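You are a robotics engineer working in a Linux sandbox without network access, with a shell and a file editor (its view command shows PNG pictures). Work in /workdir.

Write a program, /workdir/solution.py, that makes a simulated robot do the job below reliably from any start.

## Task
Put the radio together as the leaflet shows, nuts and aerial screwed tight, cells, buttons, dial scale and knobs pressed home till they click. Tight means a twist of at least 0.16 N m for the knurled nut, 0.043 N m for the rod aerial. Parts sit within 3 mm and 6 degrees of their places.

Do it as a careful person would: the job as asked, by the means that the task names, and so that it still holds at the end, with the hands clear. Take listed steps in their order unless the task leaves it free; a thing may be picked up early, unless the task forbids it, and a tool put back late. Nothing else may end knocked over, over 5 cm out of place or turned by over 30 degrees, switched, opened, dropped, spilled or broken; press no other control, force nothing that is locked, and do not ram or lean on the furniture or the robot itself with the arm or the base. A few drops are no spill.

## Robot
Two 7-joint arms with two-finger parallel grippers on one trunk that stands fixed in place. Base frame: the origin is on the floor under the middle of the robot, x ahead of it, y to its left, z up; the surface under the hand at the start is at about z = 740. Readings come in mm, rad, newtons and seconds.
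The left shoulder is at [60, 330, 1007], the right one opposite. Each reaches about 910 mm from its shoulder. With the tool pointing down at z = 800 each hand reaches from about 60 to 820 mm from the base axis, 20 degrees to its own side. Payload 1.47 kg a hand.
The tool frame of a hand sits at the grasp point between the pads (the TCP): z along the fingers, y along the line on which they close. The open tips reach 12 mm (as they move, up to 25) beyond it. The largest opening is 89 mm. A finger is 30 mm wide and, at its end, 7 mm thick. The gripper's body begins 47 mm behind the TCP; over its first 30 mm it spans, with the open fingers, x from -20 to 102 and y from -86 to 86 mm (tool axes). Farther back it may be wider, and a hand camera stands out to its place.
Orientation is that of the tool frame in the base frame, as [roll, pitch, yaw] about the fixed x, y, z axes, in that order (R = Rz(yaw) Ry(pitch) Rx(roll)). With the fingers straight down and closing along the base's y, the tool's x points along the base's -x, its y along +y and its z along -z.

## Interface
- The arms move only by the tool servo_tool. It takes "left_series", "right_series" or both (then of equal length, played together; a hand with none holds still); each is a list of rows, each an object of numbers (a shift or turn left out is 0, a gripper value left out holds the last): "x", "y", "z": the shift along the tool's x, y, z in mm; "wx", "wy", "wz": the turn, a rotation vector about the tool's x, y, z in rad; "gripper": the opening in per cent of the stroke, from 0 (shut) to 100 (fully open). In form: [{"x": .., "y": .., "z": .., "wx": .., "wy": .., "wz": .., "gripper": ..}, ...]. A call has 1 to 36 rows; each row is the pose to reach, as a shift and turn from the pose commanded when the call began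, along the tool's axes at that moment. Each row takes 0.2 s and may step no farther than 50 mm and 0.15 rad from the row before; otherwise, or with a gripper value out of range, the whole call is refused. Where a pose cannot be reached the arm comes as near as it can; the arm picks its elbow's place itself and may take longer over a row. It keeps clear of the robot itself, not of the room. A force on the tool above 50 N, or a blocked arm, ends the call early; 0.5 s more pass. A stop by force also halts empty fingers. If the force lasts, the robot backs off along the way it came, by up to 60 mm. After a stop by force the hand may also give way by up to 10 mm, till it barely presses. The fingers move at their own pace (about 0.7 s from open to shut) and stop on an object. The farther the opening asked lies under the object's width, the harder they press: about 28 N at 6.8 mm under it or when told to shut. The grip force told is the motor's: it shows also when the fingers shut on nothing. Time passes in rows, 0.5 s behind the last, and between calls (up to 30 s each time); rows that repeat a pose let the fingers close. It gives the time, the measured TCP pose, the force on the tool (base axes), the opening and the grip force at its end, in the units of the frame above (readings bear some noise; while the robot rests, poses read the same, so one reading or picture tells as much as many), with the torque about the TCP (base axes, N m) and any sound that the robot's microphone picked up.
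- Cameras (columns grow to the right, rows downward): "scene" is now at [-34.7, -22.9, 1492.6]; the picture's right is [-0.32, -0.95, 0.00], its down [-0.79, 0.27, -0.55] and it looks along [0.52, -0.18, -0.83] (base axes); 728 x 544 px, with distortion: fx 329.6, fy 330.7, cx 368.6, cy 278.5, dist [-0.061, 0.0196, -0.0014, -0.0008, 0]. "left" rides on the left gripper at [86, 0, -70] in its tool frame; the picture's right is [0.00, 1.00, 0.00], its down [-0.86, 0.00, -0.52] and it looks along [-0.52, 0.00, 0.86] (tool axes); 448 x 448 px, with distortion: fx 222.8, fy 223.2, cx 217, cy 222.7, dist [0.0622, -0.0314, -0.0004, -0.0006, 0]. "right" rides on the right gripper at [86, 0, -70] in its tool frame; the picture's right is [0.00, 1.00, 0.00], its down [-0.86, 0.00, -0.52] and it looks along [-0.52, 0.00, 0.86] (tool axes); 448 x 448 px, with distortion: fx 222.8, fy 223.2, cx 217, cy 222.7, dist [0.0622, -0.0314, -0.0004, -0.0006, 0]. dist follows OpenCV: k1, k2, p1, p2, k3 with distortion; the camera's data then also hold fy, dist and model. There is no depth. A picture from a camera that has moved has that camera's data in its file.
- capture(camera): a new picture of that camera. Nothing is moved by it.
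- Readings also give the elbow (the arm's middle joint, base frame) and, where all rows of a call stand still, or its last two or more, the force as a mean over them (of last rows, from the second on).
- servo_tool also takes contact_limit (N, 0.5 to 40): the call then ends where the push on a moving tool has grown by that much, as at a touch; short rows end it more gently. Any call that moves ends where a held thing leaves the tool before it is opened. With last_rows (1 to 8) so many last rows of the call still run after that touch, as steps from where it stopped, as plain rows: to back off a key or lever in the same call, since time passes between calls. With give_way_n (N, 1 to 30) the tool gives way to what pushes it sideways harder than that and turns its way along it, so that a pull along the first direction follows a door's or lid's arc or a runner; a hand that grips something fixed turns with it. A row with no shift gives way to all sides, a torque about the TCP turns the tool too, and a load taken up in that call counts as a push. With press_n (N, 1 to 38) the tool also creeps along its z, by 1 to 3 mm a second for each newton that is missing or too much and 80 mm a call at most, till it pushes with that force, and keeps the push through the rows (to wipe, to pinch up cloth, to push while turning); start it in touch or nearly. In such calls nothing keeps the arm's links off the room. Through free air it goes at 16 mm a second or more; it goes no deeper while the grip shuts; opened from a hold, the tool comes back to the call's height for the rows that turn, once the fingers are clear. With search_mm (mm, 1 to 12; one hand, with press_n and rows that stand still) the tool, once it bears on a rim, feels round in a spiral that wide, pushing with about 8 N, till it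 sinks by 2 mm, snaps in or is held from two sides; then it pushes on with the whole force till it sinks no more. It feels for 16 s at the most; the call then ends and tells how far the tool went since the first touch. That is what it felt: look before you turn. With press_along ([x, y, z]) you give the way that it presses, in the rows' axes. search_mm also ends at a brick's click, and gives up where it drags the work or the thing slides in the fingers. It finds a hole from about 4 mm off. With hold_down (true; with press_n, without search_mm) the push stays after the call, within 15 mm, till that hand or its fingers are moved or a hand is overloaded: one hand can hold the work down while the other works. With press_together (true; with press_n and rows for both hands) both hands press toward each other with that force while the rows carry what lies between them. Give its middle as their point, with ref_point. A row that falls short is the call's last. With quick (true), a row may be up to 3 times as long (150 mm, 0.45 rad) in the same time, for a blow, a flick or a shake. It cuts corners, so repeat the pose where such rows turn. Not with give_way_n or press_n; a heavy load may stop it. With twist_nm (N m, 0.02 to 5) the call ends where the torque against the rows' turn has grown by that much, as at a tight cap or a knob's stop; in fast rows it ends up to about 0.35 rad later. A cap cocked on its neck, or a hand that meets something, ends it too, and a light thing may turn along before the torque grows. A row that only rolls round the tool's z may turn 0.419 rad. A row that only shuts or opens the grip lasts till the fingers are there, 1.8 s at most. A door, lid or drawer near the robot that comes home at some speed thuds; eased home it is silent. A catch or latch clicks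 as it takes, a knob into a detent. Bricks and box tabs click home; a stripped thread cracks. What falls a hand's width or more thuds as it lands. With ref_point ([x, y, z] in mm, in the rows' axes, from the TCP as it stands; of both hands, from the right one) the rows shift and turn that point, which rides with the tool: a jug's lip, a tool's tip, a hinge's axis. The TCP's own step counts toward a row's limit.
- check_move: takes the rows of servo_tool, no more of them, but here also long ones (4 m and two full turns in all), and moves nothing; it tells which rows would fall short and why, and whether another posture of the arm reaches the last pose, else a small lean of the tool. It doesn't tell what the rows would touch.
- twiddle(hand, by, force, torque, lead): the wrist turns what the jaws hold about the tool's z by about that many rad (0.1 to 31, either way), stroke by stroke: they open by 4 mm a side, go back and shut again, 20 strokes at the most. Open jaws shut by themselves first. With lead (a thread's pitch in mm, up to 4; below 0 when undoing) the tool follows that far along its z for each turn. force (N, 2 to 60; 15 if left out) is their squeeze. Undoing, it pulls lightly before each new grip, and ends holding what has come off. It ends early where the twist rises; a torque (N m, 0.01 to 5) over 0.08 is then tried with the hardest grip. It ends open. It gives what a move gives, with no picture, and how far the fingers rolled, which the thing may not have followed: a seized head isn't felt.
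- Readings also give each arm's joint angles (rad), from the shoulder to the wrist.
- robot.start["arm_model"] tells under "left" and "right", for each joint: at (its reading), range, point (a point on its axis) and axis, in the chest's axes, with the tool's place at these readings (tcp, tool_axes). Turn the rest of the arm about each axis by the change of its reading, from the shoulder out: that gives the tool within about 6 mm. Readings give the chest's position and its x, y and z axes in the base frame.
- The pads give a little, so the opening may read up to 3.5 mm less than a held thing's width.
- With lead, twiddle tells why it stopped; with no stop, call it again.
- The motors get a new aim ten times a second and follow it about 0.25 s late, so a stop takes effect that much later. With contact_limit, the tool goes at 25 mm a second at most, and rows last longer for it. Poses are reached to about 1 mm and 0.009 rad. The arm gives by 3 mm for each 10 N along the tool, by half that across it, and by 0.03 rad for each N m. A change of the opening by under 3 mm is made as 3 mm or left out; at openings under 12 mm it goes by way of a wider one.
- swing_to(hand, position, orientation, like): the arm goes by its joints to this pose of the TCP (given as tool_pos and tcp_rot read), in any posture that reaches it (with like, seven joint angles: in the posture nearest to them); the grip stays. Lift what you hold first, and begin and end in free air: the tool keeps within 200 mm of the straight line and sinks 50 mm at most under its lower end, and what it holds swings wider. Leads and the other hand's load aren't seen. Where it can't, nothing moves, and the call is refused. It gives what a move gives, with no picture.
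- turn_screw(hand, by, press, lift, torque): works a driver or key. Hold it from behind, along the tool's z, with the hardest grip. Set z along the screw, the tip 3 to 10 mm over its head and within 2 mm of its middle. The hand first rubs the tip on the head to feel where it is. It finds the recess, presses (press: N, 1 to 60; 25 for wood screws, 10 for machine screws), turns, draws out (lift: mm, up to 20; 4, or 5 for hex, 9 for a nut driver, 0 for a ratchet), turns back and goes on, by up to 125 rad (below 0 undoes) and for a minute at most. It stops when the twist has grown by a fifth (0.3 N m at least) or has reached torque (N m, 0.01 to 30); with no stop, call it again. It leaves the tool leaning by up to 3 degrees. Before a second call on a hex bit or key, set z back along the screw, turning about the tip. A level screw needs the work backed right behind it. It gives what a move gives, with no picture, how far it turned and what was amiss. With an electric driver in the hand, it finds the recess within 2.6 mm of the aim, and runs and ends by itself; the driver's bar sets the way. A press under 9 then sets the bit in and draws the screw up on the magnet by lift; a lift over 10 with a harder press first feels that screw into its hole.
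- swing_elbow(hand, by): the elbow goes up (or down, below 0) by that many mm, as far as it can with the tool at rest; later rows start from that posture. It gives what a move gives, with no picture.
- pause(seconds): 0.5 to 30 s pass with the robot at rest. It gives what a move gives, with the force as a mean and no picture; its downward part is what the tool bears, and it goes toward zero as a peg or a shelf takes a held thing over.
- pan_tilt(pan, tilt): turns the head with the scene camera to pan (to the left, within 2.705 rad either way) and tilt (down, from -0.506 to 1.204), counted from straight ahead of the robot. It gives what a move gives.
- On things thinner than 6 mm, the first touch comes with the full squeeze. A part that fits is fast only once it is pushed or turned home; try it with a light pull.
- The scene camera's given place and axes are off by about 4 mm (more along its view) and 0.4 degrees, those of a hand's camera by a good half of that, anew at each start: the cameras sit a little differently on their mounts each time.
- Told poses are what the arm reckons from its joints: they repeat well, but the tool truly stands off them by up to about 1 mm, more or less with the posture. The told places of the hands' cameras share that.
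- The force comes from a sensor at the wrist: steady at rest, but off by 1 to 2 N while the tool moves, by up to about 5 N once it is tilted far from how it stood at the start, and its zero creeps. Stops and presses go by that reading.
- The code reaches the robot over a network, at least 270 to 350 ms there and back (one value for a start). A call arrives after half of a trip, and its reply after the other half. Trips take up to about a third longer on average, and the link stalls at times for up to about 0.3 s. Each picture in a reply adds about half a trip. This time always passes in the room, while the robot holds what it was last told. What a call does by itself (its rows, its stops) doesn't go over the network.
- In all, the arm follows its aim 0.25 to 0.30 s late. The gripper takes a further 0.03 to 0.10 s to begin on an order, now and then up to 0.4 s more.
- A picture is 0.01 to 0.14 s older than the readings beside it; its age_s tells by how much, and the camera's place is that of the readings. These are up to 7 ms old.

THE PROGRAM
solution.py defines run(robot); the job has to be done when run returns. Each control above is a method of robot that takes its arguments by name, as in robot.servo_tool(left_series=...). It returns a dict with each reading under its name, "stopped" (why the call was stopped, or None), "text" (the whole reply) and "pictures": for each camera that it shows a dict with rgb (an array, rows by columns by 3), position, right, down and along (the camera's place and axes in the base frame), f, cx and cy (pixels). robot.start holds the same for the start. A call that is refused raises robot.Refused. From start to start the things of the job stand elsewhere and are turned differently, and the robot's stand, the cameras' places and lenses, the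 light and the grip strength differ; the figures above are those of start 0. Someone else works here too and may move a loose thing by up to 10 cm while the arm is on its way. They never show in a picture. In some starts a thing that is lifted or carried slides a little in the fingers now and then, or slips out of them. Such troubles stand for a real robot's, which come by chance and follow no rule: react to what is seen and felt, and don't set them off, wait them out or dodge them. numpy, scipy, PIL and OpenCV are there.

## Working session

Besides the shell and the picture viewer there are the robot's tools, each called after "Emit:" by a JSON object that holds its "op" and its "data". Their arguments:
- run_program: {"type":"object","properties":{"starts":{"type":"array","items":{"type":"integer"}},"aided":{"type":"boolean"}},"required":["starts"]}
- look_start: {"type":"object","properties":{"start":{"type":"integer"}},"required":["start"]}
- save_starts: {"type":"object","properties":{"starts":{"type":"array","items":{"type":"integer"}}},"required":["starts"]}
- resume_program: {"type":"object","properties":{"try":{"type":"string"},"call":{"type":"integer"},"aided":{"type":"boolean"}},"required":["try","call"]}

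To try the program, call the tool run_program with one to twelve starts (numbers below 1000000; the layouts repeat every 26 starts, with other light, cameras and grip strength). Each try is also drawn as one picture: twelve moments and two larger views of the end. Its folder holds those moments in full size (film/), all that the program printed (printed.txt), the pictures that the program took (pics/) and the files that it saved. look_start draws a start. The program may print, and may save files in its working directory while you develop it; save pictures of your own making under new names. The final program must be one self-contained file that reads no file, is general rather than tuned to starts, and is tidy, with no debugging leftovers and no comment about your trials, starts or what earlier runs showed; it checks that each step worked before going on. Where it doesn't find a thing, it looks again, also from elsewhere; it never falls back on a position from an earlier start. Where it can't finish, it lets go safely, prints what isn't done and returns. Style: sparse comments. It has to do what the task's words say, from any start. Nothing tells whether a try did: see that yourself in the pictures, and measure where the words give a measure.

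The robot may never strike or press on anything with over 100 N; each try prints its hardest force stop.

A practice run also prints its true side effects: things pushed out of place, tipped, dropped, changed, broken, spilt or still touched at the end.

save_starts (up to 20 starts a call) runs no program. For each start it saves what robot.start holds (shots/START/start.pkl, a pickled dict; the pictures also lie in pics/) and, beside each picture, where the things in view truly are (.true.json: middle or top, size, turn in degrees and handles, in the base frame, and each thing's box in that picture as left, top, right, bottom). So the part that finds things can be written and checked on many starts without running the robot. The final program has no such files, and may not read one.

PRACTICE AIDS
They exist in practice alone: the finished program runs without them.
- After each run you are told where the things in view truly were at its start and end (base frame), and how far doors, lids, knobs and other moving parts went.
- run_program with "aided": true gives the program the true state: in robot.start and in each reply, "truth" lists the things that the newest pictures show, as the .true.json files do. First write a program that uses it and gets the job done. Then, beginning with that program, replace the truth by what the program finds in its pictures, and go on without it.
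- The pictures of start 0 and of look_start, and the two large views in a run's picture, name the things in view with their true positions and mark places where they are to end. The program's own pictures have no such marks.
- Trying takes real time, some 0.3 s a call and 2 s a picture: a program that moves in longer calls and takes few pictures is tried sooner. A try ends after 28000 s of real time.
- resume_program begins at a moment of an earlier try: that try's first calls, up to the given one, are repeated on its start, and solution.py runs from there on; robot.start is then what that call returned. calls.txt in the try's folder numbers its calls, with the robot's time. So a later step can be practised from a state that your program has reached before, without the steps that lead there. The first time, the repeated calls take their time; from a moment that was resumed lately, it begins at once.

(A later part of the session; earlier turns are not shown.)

```bash
cd /workdir && cat src/90_job.py
```

```text
# ---------------------------------------------------------------- the job

SURVEY = {'right': [((460, -160, 990), 0), ((530, -160, 970), 31), ((680, -400, 970), 31), ((460, -400, 990), 0), ((460, -640, 990), 0), ((550, -640, 970), 31)],
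          'left': [((460, 200, 990), 0), ((570, 200, 970), 31), ((680, -20, 970), 31), ((460, -20, 990), 0)]}
ASIDES = ((-75, 0, -25), (-70, 0, -70), (0, 70, -40), (0, -70, -40), (-50, 0, -110), (0, 0, -60))
FLANKS = ((-45, 85, -10), (-45, -85, -10), (-45, 60, -50), (-45, -60, -50), (0, 70, -40), (0, -70, -40))
PROBES = ((0, 0), (1.2, 0), (-1.2, 0), (0, 1), (0, -1), (2.4, 0), (-2.4, 0))
TWISTS = {'nut': 0.16, 'aerial': 0.043}
HEIGHTS = {'chassis': TABLE, 'panel': TABLE + 88.8}


class Job:
    def __init__(self, robot):
        self.robot, self.world, self.steps = robot, World(), leaflet_steps()
        self.left, self.right = Hand(robot, 'left', self.world), Hand(robot, 'right', self.world)
        self.left.other, self.right.other = self.right, self.left

    # ---- looking

    def overview(self):
        views = []
        for hand in (self.right, self.left):
            views += [hand.look(tool_pose(point, 0, pitch)) for point, pitch in SURVEY[hand.side]]
        return views

    def survey(self):
        world = self.world
        views = self.overview()
        world.discover(world.things[:len(LARGE)], views)
        marks = [thing for thing in world.besides() if thing.kind in ('chassis', 'cabinet', 'panel', 'tray')]
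        for thing in marks:
            thing.pose = levelled(thing.pose)
        for hand in (self.right, self.left):
            fit(marks, [view for view in views if view.arm is hand], (), (4, 3, 2, 1.5, 1.2), (3, 3, 0.01, 1e-4, 1e-4, 0.03), True)
            print(hand.side, step_between(np.eye(4), hand.mount) * [1, 1, 1, 1e3, 1e3, 1e3])
        for view in views:
            view.cover(world.besides())
        world.discover(world.things[len(LARGE):], views)
        print('survey', ' | '.join(f'{t.kind} {t.quality:.2f} ' + ('' if t.pose is None else str(t.middle.round().astype(int).tolist())) for t in world.things))

    def calibrate(self):
        """Finds how the right camera sits on its mount, from all round the chassis."""
        chassis, views, sights = self.world.first('chassis'), [], []
        for _ in range(4):
            options = self.right.viewpoints(chassis.middle - 30 * Z, 215, (0,), ignore=[chassis])
            target, sight = next(((T, s) for T, s in options if all(s @ other < 0.92 for other in sights)), (None, None))
            if target is not None:
                views.append(self.right.look(target))
                sights.append(sight)
        quality = fit([chassis], views, self.world.besides(chassis), (5, 4, 3, 2, 1.5, 1.5, 1.2, 1.2), (4, 4, 0.01, 1e-4, 1e-4, 0.03), True, 0.25)
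        print('calibrate', len(views), quality, step_between(np.eye(4), self.right.mount) * [1, 1, 1, 1e3, 1e3, 1e3], chassis.pose[:3, 3], heading(chassis.pose[:3, 0]))
        chassis.mounted = True

    def locate(self, thing, views, radius=40):
        """Whether the pictures show the thing within a radius of where it was."""
        for view in views:
            view.cover(self.world.besides(thing))
        before = thing.pose
        found = self.world.find(thing, views, around(thing.middle, radius + thing.shape.radius), GOOD, 0.7)
        print('  locate', thing.kind, found, round(thing.quality, 2), thing.middle, 'moved', apply(thing.pose, thing.shape.middle) - apply(before, thing.shape.middle), 'tilt', round(leaning(thing.pose @ pose(R=DOWN)), 1))
        return found

    def hunt(self, thing):
        """Looks for a thing near where it was, then all over the table."""
        if thing.pose is not None:
            point = np.r_[thing.middle[:2], TABLE + 10]
            hand = self.right if point[1] < 0 else self.left
            views, sights = [], []
            for _ in range(3):
                options = hand.viewpoints(point, 260, ignore=[thing])
                target, sight = next(((T, s) for T, s in options if all(s @ other < 0.9 for other in sights)), (None, None))
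                if target is not None:
                    views.append(hand.look(target))
                    sights.append(sight)
                    if self.locate(thing, views, 150):
                        return
        views = self.overview()
        thing.pose = None
        for view in views:
            view.cover(self.world.besides())
        self.world.discover([thing], views)
        if thing.pose is None:
            raise Trouble(f'the {thing.kind} is nowhere to be seen')

    def sight_radio(self, step, views):
        """Fits the chassis or the panel, and moves all that is mounted along with it."""
        base = self.world.first(step.base)
        before, others = base.pose, self.world.besides(base)

        def attempt(T):
            for _ in range(3):
                self.world.move_radio(base, levelled(T, HEIGHTS[step.base]))
                seen = Thing(base.kind, base.pose, base.shape)
                quality = fit([seen], views, others, (5, 4, 3, 2, 1.5, 1.2), (3, 3, 0.3, 0.003, 0.003, 0.03), sway=0.05)[0]
                T = seen.pose
                if np.abs(apply(T, base.shape.corners) - apply(base.pose, base.shape.corners)).max() < 2:
                    break
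            return quality, T

        quality, T = attempt(before)
        for spread, enough in (((8, 8, 0, 0, 0, 0.08), max(0.42, 0.8 * base.quality)), ((40, 40, 0, 0, 0, 0.25), 0.33)):
            if quality < enough:
                for view in views:
                    view.cover([thing for thing in others if not thing.mounted])
                starts = scatter(np.tile(levelled(before, HEIGHTS[step.base]), (5, 1, 1)), base.shape, spread)
                quality, T = max([(quality + 0.02, T), *map(attempt, climb(base.shape, starts, views, spread, 10, 30, 500))], key=lambda find: find[0])
                print('  radio searched', round(quality, 2))
        self.world.move_radio(base, T if quality > 0.3 else before)
        print('  radio', round(quality, 2), (step_between(before, base.pose) * [1, 1, 1, 1e3, 1e3, 1e3])[[0, 1, 2, 5]])
        if quality <= 0.3:
            raise Trouble('the radio is not where it was')
        base.quality = quality

    def sight_load(self, hand, view):
        """Measures how the part sits in the fingers."""
        thing = hand.held
        free, others = Thing(thing.kind, thing.pose), self.world.besides(thing)
        slid = fit([free], [view], others, (8, 6, 5, 4, 3, 2, 1.5, 1.2), (2, 0.3, 3, 0.01, 0.1, 0.01), sway=0.02, axes=view.tool[:3, :3])[0]
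        sight = unit(thing.middle - view.pose[:3, 3])
        across = unit(np.cross(view.tool[:3, 1], sight))
        axes = np.c_[across, np.cross(sight, across), sight]
        kept = fit([thing], [view], others, (3, 2, 1.5, 1.2), (0.15, 0.15, 0.02, 0.002, 0.001, 0.002), sway=0.02, axes=axes)[0]
        M = pose(thing.shape.middle)
        print('  load', round(kept, 2), step_between(hand.grip @ M, inv(view.tool) @ thing.pose @ M)[:3], 'free', round(slid, 2), step_between(hand.grip @ M, inv(view.tool) @ free.pose @ M) * [1, 1, 1, 1e3, 1e3, 1e3], np.round(colour_fit(thing, [view])[0], 1))
        if slid > kept + 0.05:
            thing.pose = free.pose
        hand.grip = inv(view.tool) @ thing.pose

    # ---- picking up

    def seatings(self, step):
        """For each of a step's holds that the right hand can use at the radio: its cost and the best turn of the part."""
        base, options = self.world.first(step.base).pose, list(itertools.product(step.holds, step.turns))
        cost = sum(self.right.solve([base @ pose(Z * height) @ step.seat @ S @ hold for hold, S in options])[1] for height in (0, step.entry + 60)) / 2
        cost = cost.reshape(len(step.holds), -1)
        return [(row.min() + leaning(step.seat @ hold) / 15, hold, step.turns[row.argmin()]) for hold, row in zip(step.holds, cost) if np.isfinite(row.min())]

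    def direct_offers(self, step, T, seatings):
        parts = [T @ S for S in SYMMETRY.get(step.kind, [np.eye(4)])]
        return [(cost + leaning(part @ hold) / 15, part @ hold, part, step.width) for cost, hold, _ in seatings for part in parts if leaning(part @ hold) < 40]

    def grasp(self, thing, plan):
        """Takes the thing with the hold that the plan gives once it has been seen from close by; False if there is none."""
        hold = plan(None)
        for _ in range(4):
            if hold is None:
                return False
            hand, tool = hold.hand, hold.tool
            tips = apply(tool, Z * 24)
            over = max(40, ((apply(thing.pose, thing.shape.corners) - tips) @ upward(tool)).max() + 22)
            hover = shifted(tool, upward(tool) * over) @ pose((-5, 0, -8))
            asides = [hover @ pose(offset) for offset in (FLANKS if thing.kind in BOARDS else ASIDES)]
            asides = [T for T, strain in zip(asides, hand.solve(asides)[1]) if np.isfinite(strain) and hand.clearance([T]) > 12]
            hand.open_to(max(hold.opening, 30))
            views = [hand.look(T) for T in (*asides[:1 + (thing.kind in BOARDS)], hover)]
            if not self.locate(thing, views):
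                if not self.locate(thing, views[-1:], 120):
                    self.hunt(thing)
                hold = plan(None)
                continue
            hold = plan(tool)
            if hold and hold.hand is hand and gap(hold.tool, tool)[0] < 25 and gap(hold.tool, tool)[1] < 25:
                break
        else:
            raise Trouble(f'the {thing.kind} does not stay in sight')
        above = shifted(hold.tool, upward(hold.tool) * (over - 12))
        hand.glide(above, opening=hold.opening)
        try:
            if hand.touch(hold.tool, 5) > 2.5:
                raise Trouble(f'the fingers met something over the {thing.kind}')
            hand.close_on(thing, hold)
        except Trouble:
            hand.open_to(hold.opening)
            hand.glide(above)
            raise
        return True

    def lift(self, hand):
        up = upward(hand.aim)
        hand.glide(*(shifted(hand.aim, up * height) for height in (4, 12, 40)))

    def fetch(self, step):
        """Carries a part that cannot be taken as it lies to a free spot where it can."""
        thing = step.thing

        def plan(near):
            offers = loose_offers(thing)
            holds = [hand.best_hold(offers, near) for hand in (self.right, self.left)]
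            return min(filter(None, holds), key=lambda hold: hold.cost, default=None)

        if not self.grasp(thing, plan):
            raise Trouble(f'no hand can get at the {thing.kind}')
        hand = self.right if self.right.held else self.left
        self.lift(hand)
        self.set_down(hand, step)

    def free_spots(self, thing):
        spots = np.array([(x, y, TABLE) for x in range(270, 620, 30) for y in range(-780, 120, 30)], float)
        others = self.world.besides(thing)
        room = np.min([other.shape.distance(apply(inv(other.pose), spots + Z * max(5, lowest(other) + 3 - TABLE))) for other in others], axis=0)
        room = np.minimum(room, spots[:, 0] - 200) - thing.shape.radius
        cost = np.maximum(70 - room, 0) / 15 + np.linalg.norm(spots[:, :2] - (400, -150), axis=1) / 300
        return [(cost[k], spots[k]) for k in np.argsort(cost) if room[k] > 15]

    def set_down(self, hand, step):
        thing, seatings = hand.held, self.seatings(step)
        _, way, drop = ways_down(thing, hand.grip)[0]
        spots = self.free_spots(thing)[:40]
        way = shifted(way, -apply(way, thing.shape.middle) * (1, 1, 0) + Z * (drop - apply(way, thing.shape.corners)[:, 2].min()))
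        options = [(cost, pose(spot) @ yaw) for cost, spot in spots for yaw in spins(Z, 12)]
        costs = hand.solve([T @ way @ inv(hand.grip) for _, T in options])[1] + [cost for cost, _ in options]
        chosen = None
        for k in np.argsort(costs)[:min(40, np.isfinite(costs).sum())]:
            target = options[k][1] @ way @ inv(hand.grip)
            if hand.clearance([shifted(target, Z * height) for height in (8, 30)], hand.width + 16, limit=6) > 4:
                chosen = target if chosen is None else chosen
                if self.taker(step).best_hold(self.offers(step, options[k][1] @ pose(Z * -thing.shape.low[2]), seatings)):
                    chosen = target
                    break
        if chosen is None:
            raise Trouble(f'there is no room to put the {thing.kind} down')
        hand.go(shifted(chosen, Z * 30))
        hand.glide(shifted(chosen, Z * 10))
        hand.touch(shifted(chosen, -1.0 * Z), 2.5, 2)
        hand.let_go(hand.width + 16)
        hand.glide(shifted(hand.aim, Z * (thing.shape.radius + 25)))

    def taker(self, step):
        return self.left if step.kind == 'speaker' else self.right

    def offers(self, step, T, seatings):
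        """Holds on a part lying at T from which it gets to its seat without being put down."""
        if step.kind == 'speaker':
            return [(leaning(T @ hold) / 15, T @ hold, T, 26.2) for hold in holding((0, 0, 13.5), 26.2, (0, 90, 180, 270))]
        return self.direct_offers(step, T, seatings)

    def hand_over(self, step, seatings):
        """The left hand turns the part upright in the air, and the right one takes it from there."""
        left, right, thing = self.left, self.right, step.thing
        options = [(cost, pose((x, y, 950)) @ yaw @ turn(X, tilt) @ pose(R=step.seat[:3, :3]) @ pose(-thing.shape.middle), hold, S)
                   for x, y in ((450, -120), (450, -220)) for tilt in (0, 30) for yaw in spins(Z, 12) for cost, hold, _ in seatings for S in SYMMETRY.get(step.kind, [np.eye(4)])]
        givers, takers = [T @ S @ inv(left.grip) for _, T, _, S in options], [T @ hold for _, T, hold, _ in options]
        costs = left.solve(givers)[1] + right.solve(takers)[1] + [option[0] for option in options]
        for k in np.argsort(costs)[:np.isfinite(costs).sum()]:
            relative = inv(takers[k]) @ givers[k]
            points = apply(relative, np.r_[WRIST.face, fingers(round(left.width)).face])
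            if min(WRIST.distance(points).min(), fingers(round(step.width + 18)).distance(points).min()) > 6:
                break
        else:
            raise Trouble(f'the hands cannot pass the {thing.kind} between them')
        print('  meet', costs[k], givers[k][:3, 2], givers[k][:3, 0], takers[k][:3, 0])
        right.rest()
        left.go(givers[k])
        _, _, hold, S = options[k]
        thing.pose, left.grip = thing.pose @ inv(S), left.grip @ inv(S)
        right.open_to(step.width + 18)
        views = [right.look(thing.pose @ hold @ pose(offset)) for offset in ((-50, 0, -90), (0, 0, -45))]
        before = thing.pose
        quality = fit([thing], views, left.body(), (8, 6, 5, 4, 3, 2, 1.5, 1.2), (4, 4, 4, 0.05, 0.05, 0.05))[0]
        print('  passed', quality, step_between(before, thing.pose) * [1, 1, 1, 1e3, 1e3, 1e3])
        taken = Hold(0, right, thing.pose @ hold, thing.pose, step.width, step.width + 18)
        right.glide(taken.tool @ pose(-30 * Z))
        if right.touch(taken.tool, 5) > 2.5:
            raise Trouble(f'the right hand met something on the way to the {thing.kind}')
        right.close_on(thing, taken)
        left.let_go(left.width + 16)
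        left.glide(left.aim @ pose(-60 * Z))
        left.rest()
        thing.pose = right.tool @ right.grip

    def take(self, step):
        """Gets the step's part into the right hand."""
        thing, seatings = step.thing, self.seatings(step)
        if not seatings:
            raise Trouble(f'the place of the {thing.kind} is out of reach')
        hand = self.taker(step)
        if thing.kind == 'cabinet':
            self.check_front(thing)
        for _ in range(4):
            if thing.pose is None:
                self.hunt(thing)
            if self.grasp(thing, lambda near: hand.best_hold(self.offers(step, thing.pose, seatings), near)):
                self.lift(hand)
                return self.hand_over(step, seatings) if hand is self.left else None
            self.fetch(step)
        raise Trouble(f'the {thing.kind} cannot be held as its place asks')

    # ---- putting in

    def place(self, step):
        hand, thing, base = self.right, step.thing, self.world.first(step.base)
        seats = [step.seat @ S for S in step.turns]
        seat = seats[np.argmin(hand.solve([base.pose @ T @ inv(hand.grip) for T in seats])[1])]

        def target(height):
            return base.pose @ pose(Z * height) @ seat @ inv(hand.grip)

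        high = max(step.entry + 22, TABLE + 128 - apply(base.pose @ seat, thing.shape.corners)[:, 2].min())
        hand.go(target(high))
        view = hand.look()
        self.sight_load(hand, view)
        self.sight_radio(step, [view])
        hand.glide(target(high - 5))
        if hand.touch(target(step.entry + 6), 4) > 2:
            raise Trouble(f'the {thing.kind} met something over its place')
        for dx, dy in PROBES:
            view = hand.look()
            self.sight_load(hand, view)
            self.sight_radio(step, [view])
            hand.creep(shifted(target(step.entry + 3), hand.aim[:3, :3] @ (dx, dy, 0)))
            print('  at entry', dx, dy, step_between(target(step.entry + 3), hand.tool) @ np.kron(np.eye(2), base.pose[:3, :3]) * [1, 1, 1, 1e3, 1e3, 1e3])
            left = hand.touch(shifted(hand.aim, Z * (step.short - step.entry - 4.5)), 5, 2) - 1.5
            print('  down', round(left, 1), step_between(target(step.short), hand.tool) @ np.kron(np.eye(2), base.pose[:3, :3]) * [1, 1, 1, 1e3, 1e3, 1e3], hand.force)
            if left < 1.5:
                return seat
            hand.glide(shifted(hand.aim, Z * (step.entry + 6 - step.short - left)), step=5)
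        raise Trouble(f'the {thing.kind} does not go in')

    def check_front(self, thing):
        """Looks at one of the cabinet's long sides to tell its front from its back."""
        for target, sight in itertools.islice(self.right.viewpoints(thing.middle, 220, ignore=[thing]), 30):
            if abs(sight @ thing.pose[:3, 1]) > 0.45:
                views = [self.right.look(target)]
                if self.locate(thing, views, 120) and facing(thing, views) > 0.03:
                    return
        raise Trouble(f'the front of the {thing.kind} cannot be made out')

    def fit_part(self, step):
        hand, thing, base = self.right, step.thing, self.world.first(step.base)
        if hand.held is not thing:
            self.take(step)
        seat = self.place(step)
        if step.finish == 'screw':
            self.screw(step)
        hand.let_go(step.width + step.play)
        thing.pose, thing.mounted = base.pose @ step.seat, True
        way = upward(hand.aim) if step.kind != 'cell' else Z
        hand.glide(shifted(hand.aim, way * 8), shifted(hand.aim, way * max(30, TABLE + 150 - hand.aim[2, 3])), step=20)
        if step.finish == 'press':
            self.press(step)
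        self.inspect(step)
        if step.kind == 'cabinet':
            self.world.close_up()

    def screw(self, step):
        hand, twist = self.right, TWISTS[step.kind]
        hand.held = None
        for _ in range(5):
            if hand.call('twiddle', hand='right', by=30, lead=1.0, torque=twist)['stopped']:
                break
        rest = self.twist_felt(hand.aim)
        hand.servo([hand.aim] * 3, 0)
        for _ in range(10):
            felt = self.twist_felt(hand.aim @ turn(Z, 1.5)) - rest
            print('  twist', round(felt, 3))
            if felt > 1.2 * twist + 0.01:
                break

    def twist_felt(self, target):
        replies = [self.right.servo([target] * 2), *(self.right.call('pause', seconds=0.5) for _ in range(2))]
        self.right.aim = target
        return np.mean([reply['right_wrist_torque'][2] for reply in replies])

    def press(self, step):
        hand, thing, base = self.right, step.thing, self.world.first(step.base)
        hand.open_to(0)
        top = apply(step.seat, (0, 0, thing.shape.high[2]))
        spot = top * (0.9, 1, 1) if step.kind == 'cell' else top
        targets = [base.pose @ T for T in holding(spot, 0, (0, 90, 180, 270))]
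        costs = [gap(T, hand.tool)[1] / 90 - min(hand.clearance([T], ignore=[thing]), 4) for T in targets] + hand.solve(targets)[1]
        target = targets[np.argmin(costs)]
        hand.go(shifted(target, Z * max(25, TABLE + 150 - target[2, 3])))
        hand.touch(shifted(target, -2 * Z), 4)
        print('  pressing from', hand.tool[2, 3] - target[2, 3])
        for force in (15, 25, 35):
            reply = hand.servo([hand.aim] * 3, press_n=force)
            print('  pressed', force, hand.tool[2, 3] - target[2, 3], hand.force)
            if 'snap' in reply['text'] or 'click' in reply['text']:
                break
        hand.glide(shifted(target, Z * max(25, TABLE + 150 - target[2, 3])))

    def inspect(self, step):
        thing, base = step.thing, self.world.first(step.base)
        view = self.right.look()
        self.sight_radio(step, [view])
        seen = Thing(thing.kind, thing.pose)
        quality = fit([seen], [view], self.world.besides(thing), (5, 4, 3, 2, 1.5, 1.2), (2, 2, 3, 0.05, 0.05, 0.05), sway=0.02)[0]
        print('  inspect', round(quality, 2), step_between(step.seat, inv(base.pose) @ seen.pose) * [1, 1, 1, 1e3, 1e3, 1e3])

    def do(self, step):
        print('STEP', step.kind)
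        free = [thing for thing in self.world.things if thing.kind == step.kind and not thing.mounted]
        step.thing = min(free, key=lambda thing: np.inf if thing.pose is None else np.linalg.norm(thing.middle - self.world.first('chassis').middle))
        self.fit_part(step)


def run(robot):
    job = Job(robot)
    job.survey()
    job.calibrate()
    for step in job.steps:
        job.do(step)
```

```bash
cd /workdir && cat src/15_colour.py src/20_shape.py src/40_arm.py src/60_world.py
```

```text
# Colours relative to the table top, as logarithms: brightness, red and blue over green; then their spreads
# in brightness, saturation and hue.
COLOURS = {
    'table': (-0.08, 0, 0, 0.27, 0.035, 0.025), 'wood': (-0.08, 0.3, -0.16, 0.22, 0.05, 0.035), 'paper': (0, 0.13, 0.09, 0.45, 0.07, 0.07),
    'grey': (-0.38, 0.1, 0.15, 0.35, 0.03, 0.03), 'dark': (-1.05, 0.11, 0.13, 0.33, 0.05, 0.06), 'steel': (-0.15, 0.11, 0.11, 0.45, 0.04, 0.05),
    'light': (0.03, 0.1, 0.15, 0.25, 0.03, 0.03), 'iron': (-0.65, 0.09, 0.11, 0.4, 0.05, 0.08), 'red': (-0.47, 1.02, 0.04, 0.3, 0.26, 0.08),
    'yellow': (-0.1, 0.26, -0.81, 0.4, 0.25, 0.05), 'blue': (-0.43, -0.24, 0.6, 0.28, 0.2, 0.06), 'navy': (-0.76, -0.16, 0.67, 0.28, 0.17, 0.08),
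    'brass': (-0.45, 0.29, -0.65, 0.38, 0.14, 0.055), 'copper': (-0.6, 0.64, -0.49, 0.36, 0.2, 0.06), 'cream': (0.22, 0.15, 0.02, 0.2, 0.025, 0.025),
    'ivory': (0.2, 0.16, -0.15, 0.3, 0.06, 0.04), 'maroon': (-1.05, 0.72, -0.02, 0.38, 0.19, 0.07), 'olive': (-0.35, 0.1, -0.05, 0.3, 0.05, 0.04),
    'brown': (-0.47, 0.42, -0.07, 0.2, 0.08, 0.045), 'amber': (-0.65, 0.47, -0.4, 0.33, 0.18, 0.08), 'green': (-0.95, -0.2, -0.3, 0.35, 0.16, 0.18),
    'chrome': (-0.2, 0.15, 0, 0.45, 0.13, 0.07)}
NEUTRAL = np.array([0.1, 0.14])
MATERIALS = [*COLOURS, 'plain', 'rough']



# ---------------------------------------------------------------- shapes

def box(x0, x1, y0, y1, z0, z1):
    return np.array(list(itertools.product((x0, x1), (y0, y1), (z0, z1))), float)


def slab(x, y, z0, z1, at=(0, 0)):
    return box(at[0] - x / 2, at[0] + x / 2, at[1] - y / 2, at[1] + y / 2, z0, z1)


def lathe(*profile, at=(0, 0), sides=32):
    """A convex body of revolution about z from (radius, height) pairs."""
    a = (np.arange(sides) + 0.5) * 2 * np.pi / sides
    return np.concatenate([np.c_[at[0] + r * np.cos(a), at[1] + r * np.sin(a), np.full(sides, z)] for r, z in profile])


def disc(r, z0, z1, at=(0, 0), sides=32):
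    return lathe((r, z0), (r, z1), at=at, sides=sides)


def outline(x, y, r, steps=6):
    corners = ((1, 1), (-1, 1), (-1, -1), (1, -1))
    return np.array([(sx * (x / 2 - r) + r * np.cos(a), sy * (y / 2 - r) + r * np.sin(a))
                     for k, (sx, sy) in enumerate(corners) for a in (k + np.arange(steps + 1) / steps) * np.pi / 2])


def extrude(points, z0, z1):
    return np.concatenate([np.c_[points, np.full(len(points), z)] for z in (z0, z1)])


class Shape:
    """A union of convex solids, each given as (corner points, material), with samples of its edges and faces."""

    def __init__(self, solids, spacing=2.0):
        self.solids = solids
        self.corners = np.concatenate([points for points, _ in solids])
        planes, edges, faces, first = [], [], [], 0
        for points, material in solids:
            hull = ConvexHull(points)
            equations = hull.equations
            planes.append(equations[np.unique(equations.round(4) + 0.0, axis=0, return_index=True)[1]])
            colour = MATERIALS.index(material)
            for i, triangle in enumerate(hull.simplices):
                faces.append((*(triangle + first), *equations[i, :3], colour))
                for k, j in enumerate(hull.neighbors[i]):
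                    if j > i and material != 'rough' and equations[i, :3] @ equations[j, :3] < 0.9999:
                        edges.append((*(np.delete(triangle, k) + first), *equations[i, :3], *equations[j, :3], colour))
            first += len(points)
        self.planes = np.concatenate(planes)
        self.starts = np.cumsum([0] + [len(p) for p in planes[:-1]])
        self._sample_edges(np.reshape(edges, (-1, 9)), spacing)
        self._sample_faces(np.array(faces), spacing)
        self.low, self.high = self.corners.min(0), self.corners.max(0)
        self.middle = (self.low + self.high) / 2
        self.radius = np.linalg.norm(self.corners - self.middle, axis=1).max()

    def _sample_edges(self, edges, spacing):
        ends = edges[:, :2].astype(int)
        length = np.linalg.norm(np.subtract(*self.corners[ends.T]), axis=1)
        count = np.where(length < 0.35, 0, np.maximum(np.round(length / spacing), 1)).astype(int)
        edge = np.repeat(np.arange(len(edges)), count)
        share = (np.arange(len(edge)) - np.repeat(np.cumsum(count) - count, count) + 0.5) / count[edge]
        a, b = self.corners[ends[edge].T]
        at, n1, n2 = a + (b - a) * share[:, None], edges[edge, 2:5], edges[edge, 5:8]
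        crease = (n1 * n2).sum(1) < 0.85
        out = unit(n1 + n2)
        beside = [self.distance(at + 0.12 * unit(n - m * (n * m).sum(1)[:, None]) - 0.03 * m) < 0 for n, m in ((n1, n2), (n2, n1))]
        free = self.distance(at + 0.2 * out) > 0
        keep = (self.distance(at) > -0.02) & ~(crease & free & (beside[0] | beside[1]))
        keep &= free | (self.distance(at + 0.2 * unit(n1 - n2)) > 0.02) | (self.distance(at + 0.2 * unit(n2 - n1)) > 0.02)
        self.edge_ends, self.edge_share = ends[edge][keep], share[keep]
        self.edge, self.along, self.n1, self.n2 = at[keep], unit(b - a)[keep], n1[keep], n2[keep]
        self.crease, self.edge_length = crease[keep], (length / np.maximum(count, 1))[edge][keep]

    def _sample_faces(self, faces, spacing):
        a, b, c = self.corners[faces[:, :3].astype(int).T]
        area = np.cumsum(np.linalg.norm(np.cross(b - a, c - a), axis=1) / 2)
        n = int(area[-1] / spacing ** 2) + 1
        k = np.arange(n) + 0.5
        face = np.searchsorted(area, k / n * area[-1])
        u, v = (k * 0.7548777 % 1)[:, None], (k * 0.5698403 % 1)[:, None]
        u, v = np.where(u + v > 1, 1 - u, u), np.where(u + v > 1, 1 - v, v)
        at, normal = a[face] + u * (b - a)[face] + v * (c - a)[face], faces[face, 3:6]
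        keep = np.flatnonzero(self.distance(at + 0.03 * normal) > 0)
        keep = keep[np.argsort(keep * 0.618034 % 1)]
        self.face, self.normal, self.material = at[keep], normal[keep], faces[face[keep], 6].astype(int)
        self.area = area[-1] * len(keep) / n

    def distance(self, points):
        """A lower bound of each point's distance from the shape; below zero inside it."""
        heights = np.asarray(points, np.float32) @ self.planes[:, :3].T.astype(np.float32) + self.planes[:, 3].astype(np.float32)
        return np.maximum.reduceat(heights, self.starts, axis=1).min(1)

    def hides(self, points, eye):
        """Which points are hidden from the eye by this shape."""
        normals, offsets = self.planes[:, :3].T.astype(np.float32), self.planes[:, 3].astype(np.float32) + 0.12
        here = points.astype(np.float32) @ normals + offsets
        slope = eye.astype(np.float32) @ normals + offsets - here
        t = -here / np.where(np.abs(slope) < 1e-6, 1e-6, slope)
        enter = np.maximum.reduceat(np.where(slope <= -1e-6, t, 0), self.starts, axis=1)
        leave = np.minimum.reduceat(np.where(slope > -1e-6, t, 1), self.starts, axis=1)
        return (np.maximum(enter, 0) < np.minimum(leave, 1)).any(1)

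    def edges_seen(self, eye):
        to_eye = unit(eye - self.edge)
        f1, f2 = (to_eye * self.n1).sum(1), (to_eye * self.n2).sum(1)
        seen = np.flatnonzero((f1 * f2 < 0) | self.crease & (np.maximum(f1, f2) > 0))
        return seen[~self.hides(self.edge[seen], eye)]

# ---------------------------------------------------------------- arms

DOWN = np.diag([1.0, -1, -1])
MOUNT = pose((86, 0, -70), np.array([[0, -0.8558, -0.5173], [1, 0, 0], [0, -0.5173, 0.8558]]))
STROKE = 88.8
ROW_KEYS = ('x', 'y', 'z', 'wx', 'wy', 'wz')


class Trouble(Exception):
    """A step did not work out and has to be looked at again."""


def tool_pose(p, azimuth=0, pitch=0):
    """Fingers down, the camera toward the azimuth, and the fingers pitched that way."""
    return pose(p) @ turn(Z, azimuth) @ turn(Y, -pitch) @ pose(R=DOWN)


def between(A, B, step=10.0, angle=0.1):
    """The poses of a straight move, without the first."""
    move = step_between(A, B)
    n = max(1, int(np.ceil(max(np.linalg.norm(move[:3]) / step, np.linalg.norm(move[3:]) / angle))))
    return [nudged(A, move * (i + 1) / n) for i in range(n)]


class Arm:
    def __init__(self, robot, side):
        self.robot, self.side = robot, side
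        start = robot.start
        model, chest = start['arm_model'][side], pose(start['chest position'], np.transpose(start['chest axes']))
        self.axes, self.points = unit(np.array(model['axis']) @ chest[:3, :3].T), apply(chest, model['point'])
        self.at, self.limits = np.array(model['at']), np.transpose(model['range'])
        self.tool_at = chest @ pose(model['tcp'], rot(rotvec(np.transpose(model['tool_axes']))))
        self.shoulder = self.points[0]
        self.mount, self.cast, self.eyes = np.eye(4), None, []
        self.read(start)
        self.aim = self.tool

    def read(self, reply):
        self.joints = np.array(reply[self.side + '_joint angles'])
        self.tool = pose(reply[self.side + '_tool_pos'], Rotation.from_euler('xyz', reply[self.side + '_tcp_rot']).as_matrix())
        self.force, self.width = np.array(reply[self.side + '_force']), reply[self.side + '_gripper_width']
        self.squeeze = reply[self.side + '_grasp_force']
        return reply

    def forward(self, joints):
        """Tool poses, joint axes and points on them, for rows of joint angles."""
        R, p, axes, points = np.tile(np.eye(3), (len(joints), 1, 1)), np.zeros((len(joints), 3)), [], []
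        for axis, point, angle in zip(self.axes, self.points, (joints - self.at).T):
            axes.append(R @ axis)
            points.append(R @ point + p)
            R = R @ rot(angle[:, None] * axis)
            p = points[-1] - R @ point
        moved = np.tile(np.eye(4), (len(joints), 1, 1))
        moved[:, :3, :3], moved[:, :3, 3] = R, p
        return moved @ self.tool_at, np.stack(axes, 1), np.stack(points, 1)

    def solve(self, targets, near=None):
        """Elbow-up joint angles for tool poses, and how strained each posture is (inf: out of reach)."""
        targets = np.reshape(targets, (-1, 4, 4))
        rest, pull = np.array([0, 0.3, 0, 1.8, 0, 1.0, 0]), np.array([0.05, 0.3, 1, 0.3, 1, 0.3, 0.1]) ** 2
        low, high = self.limits[0] + 0.3, self.limits[1] - 0.3
        low[3], low[5] = 0.65, -0.8
        q = np.tile(rest if near is None else near, (len(targets), 1))
        if near is None:
            wrist = targets[:, :3, 3] - 247 * targets[:, :3, 2] - self.shoulder
            q[:, 0] = np.arctan2(wrist[:, 1], wrist[:, 0]) * np.sign(self.axes[0, 2])
            tool, axes, _ = self.forward(q)
            a, b = tool[:, :3, 0], targets[:, :3, 0] + targets[:, :3, 2] * (targets[:, 2, 0] / (1 - targets[:, 2, 2] + 1e-6))[:, None]
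            q[:, 6] = np.arctan2((np.cross(a, b) * axes[:, 6]).sum(1), (a * b).sum(1))
        for _ in range(30):
            tool, axes, points = self.forward(q)
            miss = np.c_[targets[:, :3, 3] - tool[:, :3, 3], 200 * rotvec(targets[:, :3, :3] @ tool[:, :3, :3].transpose(0, 2, 1))]
            Jt = np.concatenate([np.cross(axes, tool[:, None, :3, 3] - points), 200 * axes], 2)
            over = q - np.clip(q, low, high)
            stiffness = pull + 100 * (over != 0) + 2 + 0.3 * (miss ** 2).sum(1, keepdims=True)
            H = Jt @ Jt.transpose(0, 2, 1) + stiffness[:, None] * np.eye(7)
            step = np.linalg.solve(H, Jt @ miss[..., None] - (pull * (q - rest) + 100 * over)[..., None])[..., 0]
            q = q + step / np.maximum(np.abs(step).max(1, keepdims=True) / 0.35, 1)
        strain = (pull * (q - rest) ** 2).sum(1) + 30 * (over ** 2).sum(1)
        wrist = targets[:, :3, 3] - 247 * targets[:, :3, 2]
        apart = (np.linalg.norm(wrist[:, :2] - self.shoulder[:2] * (1, -1), axis=1) > 240) & (wrist[:, 0] > 120)
        return q, np.where(apart & (np.linalg.norm(miss, axis=1) < 1.5) & (np.abs(over).max(1) < 0.17), strain, np.inf)

    def call(self, name, **arguments):
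        """A call after which the commanded pose is only known from the reading."""
        reply = self.read(getattr(self.robot, name)(**arguments))
        self.aim = self.tool
        return reply

    def servo(self, poses, opening=None, **options):
        """Plays tool poses as rows and returns the last reply."""
        for first in range(0, len(poses), 36):
            chunk, back = poses[first:first + 36], inv(self.aim)
            rows = [dict(zip(ROW_KEYS, step_between(np.eye(4), back @ T).tolist())) for T in chunk]
            if opening is not None:
                rows[0]['gripper'] = float(np.clip(100 * opening / STROKE, 0, 100))
            reply = self.call('servo_tool', **{self.side + '_series': rows}, **options)
            if reply['stopped']:
                break
            if 'press_n' not in options and gap(self.tool, chunk[-1])[0] < 2.5:
                self.aim = chunk[-1]
        return reply

    def swing(self, target, like):
        try:
            reply = self.call('swing_to', hand=self.side, position=target[:3, 3].tolist(), like=like.tolist(),
                              orientation=Rotation.from_matrix(target[:3, :3]).as_euler('xyz').tolist())
        except self.robot.Refused as refusal:
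            raise Trouble(f'the {self.side} arm cannot swing there: {refusal}')
        if gap(self.tool, target)[0] < 2.5:
            self.aim = target
        return reply
# ---------------------------------------------------------------- what lies where

LARGE = ['tray', 'leaflet', 'cabinet', 'panel', 'chassis', 'handle']
SMALL = ['cell', 'cell', 'cell', 'rod', 'speaker', 'amplifier', 'tuner', 'dial scale', 'nut', 'nut',
         'red button', 'blue button', 'yellow button', 'tuning knob', 'volume knob', 'transformer', 'aerial']
GOOD = 0.35


def around(point, radius):
    return lambda points: np.linalg.norm((points - point)[..., :2], axis=-1) < radius


def levelled(T, height=TABLE):
    return pose((*T[:2, 3], height)) @ turn(Z, heading(T[:3, 0]))


def unspun(thing):
    """A round part's pose, spun about its axis so that its y axis is level."""
    R = thing.pose[:3, :3]
    if thing.kind in ROLLERS or thing.kind in ROUND:
        axis = R[:, 0 if thing.kind in ROLLERS else 2]
        y = unit(np.cross(Z, axis) + 1e-6 * R[:, 1])
        R = np.c_[axis, y, np.cross(axis, y)] if thing.kind in ROLLERS else np.c_[np.cross(y, axis), y, axis]
    return pose(thing.pose[:3, 3], rot(rotvec(R)))


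class World:
    def __init__(self):
        self.things = [Thing(kind) for kind in LARGE + SMALL]

    def first(self, kind):
        return next(thing for thing in self.things if thing.kind == kind)

    def besides(self, *these):
        return [thing for thing in self.things if thing not in these and thing.pose is not None]

    def move_radio(self, base, T):
        change = T @ inv(base.pose)
        for thing in self.besides():
            if thing.mounted:
                thing.pose = change @ thing.pose

    def close_up(self):
        """From here on the chassis stands for itself with the cabinet on, and what is inside is out of sight."""
        for thing in self.besides(self.first('chassis')):
            thing.pose = None if thing.mounted else thing.pose
        self.first('chassis').shape = shape_of('case')

    def ground(self, points):
        tray = self.first('tray')
        if tray.pose is None:
            return np.full(np.shape(points)[:-1], TABLE)
        return TABLE + 8 * (np.abs(apply(inv(tray.pose), points)[..., :2]) < tray.shape.high[:2]).all(-1)

    def laid_flat(self, thing):
        """The nearest pose in which one of the thing's axes is plumb and it lies on the ground if it nearly does."""
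        T = unspun(thing)
        axis = T[:3, np.abs(T[2, :3]).argmax()]
        flat = Thing(thing.kind, pose(thing.middle, align(axis, Z * np.sign(axis[2])) @ T[:3, :3]) @ pose(-thing.shape.middle))
        height = lowest(flat) - self.ground(thing.middle)
        return shifted(flat.pose, -Z * height * (height < 4))

    def find(self, thing, views, inside=on_table, least=GOOD / 2, enough=GOOD + 0.1):
        """Searches the free pixels for a thing, and moves it to the best find if that is good enough."""
        hints, others, tray = [], self.besides(thing), self.first('tray')
        if thing.pose is not None:
            hints.append(thing.pose)
        if tray.pose is not None and thing.kind in HOMES and inside((tray.pose @ HOMES[thing.kind])[:3, 3]):
            hints.append(tray.pose @ HOMES[thing.kind])
        best = Thing(thing.kind)
        for count, keep, lean in ((1500, 6, 0), (4000, 10, 0.5), (4000, 10, 0.25)):
            if best.quality < enough:
                found = search(thing.kind, views, self.ground, inside, others, () if lean else hints, count, keep, lean * (thing.kind not in FLAT))
                best = max((best, *found), key=lambda find: find.quality)
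        if thing.kind in TWO_WAY and best.pose is not None:
            flipped = settle(Thing(thing.kind, best.pose @ turn(Z, 180), thing.shape), views, others)
            if thing.kind in TELLS and abs(facing(best, views)) > 0.03:
                best = best if facing(best, views) > 0 else flipped
            else:
                best = max((best, flipped), key=lambda find: find.pose[:3, 0] @ hints[0][:3, 0] if hints else find.quality)
        if thing.kind not in FLAT and best.pose is not None:
            flat = settle(Thing(thing.kind, self.laid_flat(best)), views, others)
            if flat.quality > best.quality - (0.1 if gap(flat.pose, unspun(best))[1] < 6 else 0.03):
                flat.pose, best = self.laid_flat(flat), flat
        if best.quality >= least:
            thing.pose, thing.quality = shifted(unspun(best), Z * max(0, TABLE - lowest(best))), best.quality
        return best.quality >= least

    def discover(self, things, views):
        """Finds things in turn; each good find is kept out of the later searches."""
        for thing in things:
            if not self.find(thing, views):
                thing.pose, thing.quality = None, 0
            elif thing.quality > GOOD or thing.kind in LARGE:
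                for view in views:
                    view.cover([thing], afresh=False)

    def clearance(self, points, things, limit=30.0):
        """How far points stay from the table, the walls and things, up to the limit."""
        low, high = points.min(0), points.max(0)
        least = min(limit, low[2] - TABLE, low[1] + 930, 1000 - high[0])
        for thing in things:
            shape, middle = thing.shape, thing.middle
            if np.linalg.norm(middle - np.clip(middle, low, high)) < shape.radius + least:
                local = apply(inv(thing.pose), points)
                local = local[(np.abs(local - shape.middle) < shape.high - shape.middle + max(least, 0)).all(1)]
                if len(local):
                    least = min(least, shape.distance(local[::len(local) // 4000 + 1]).min())
        return least
```

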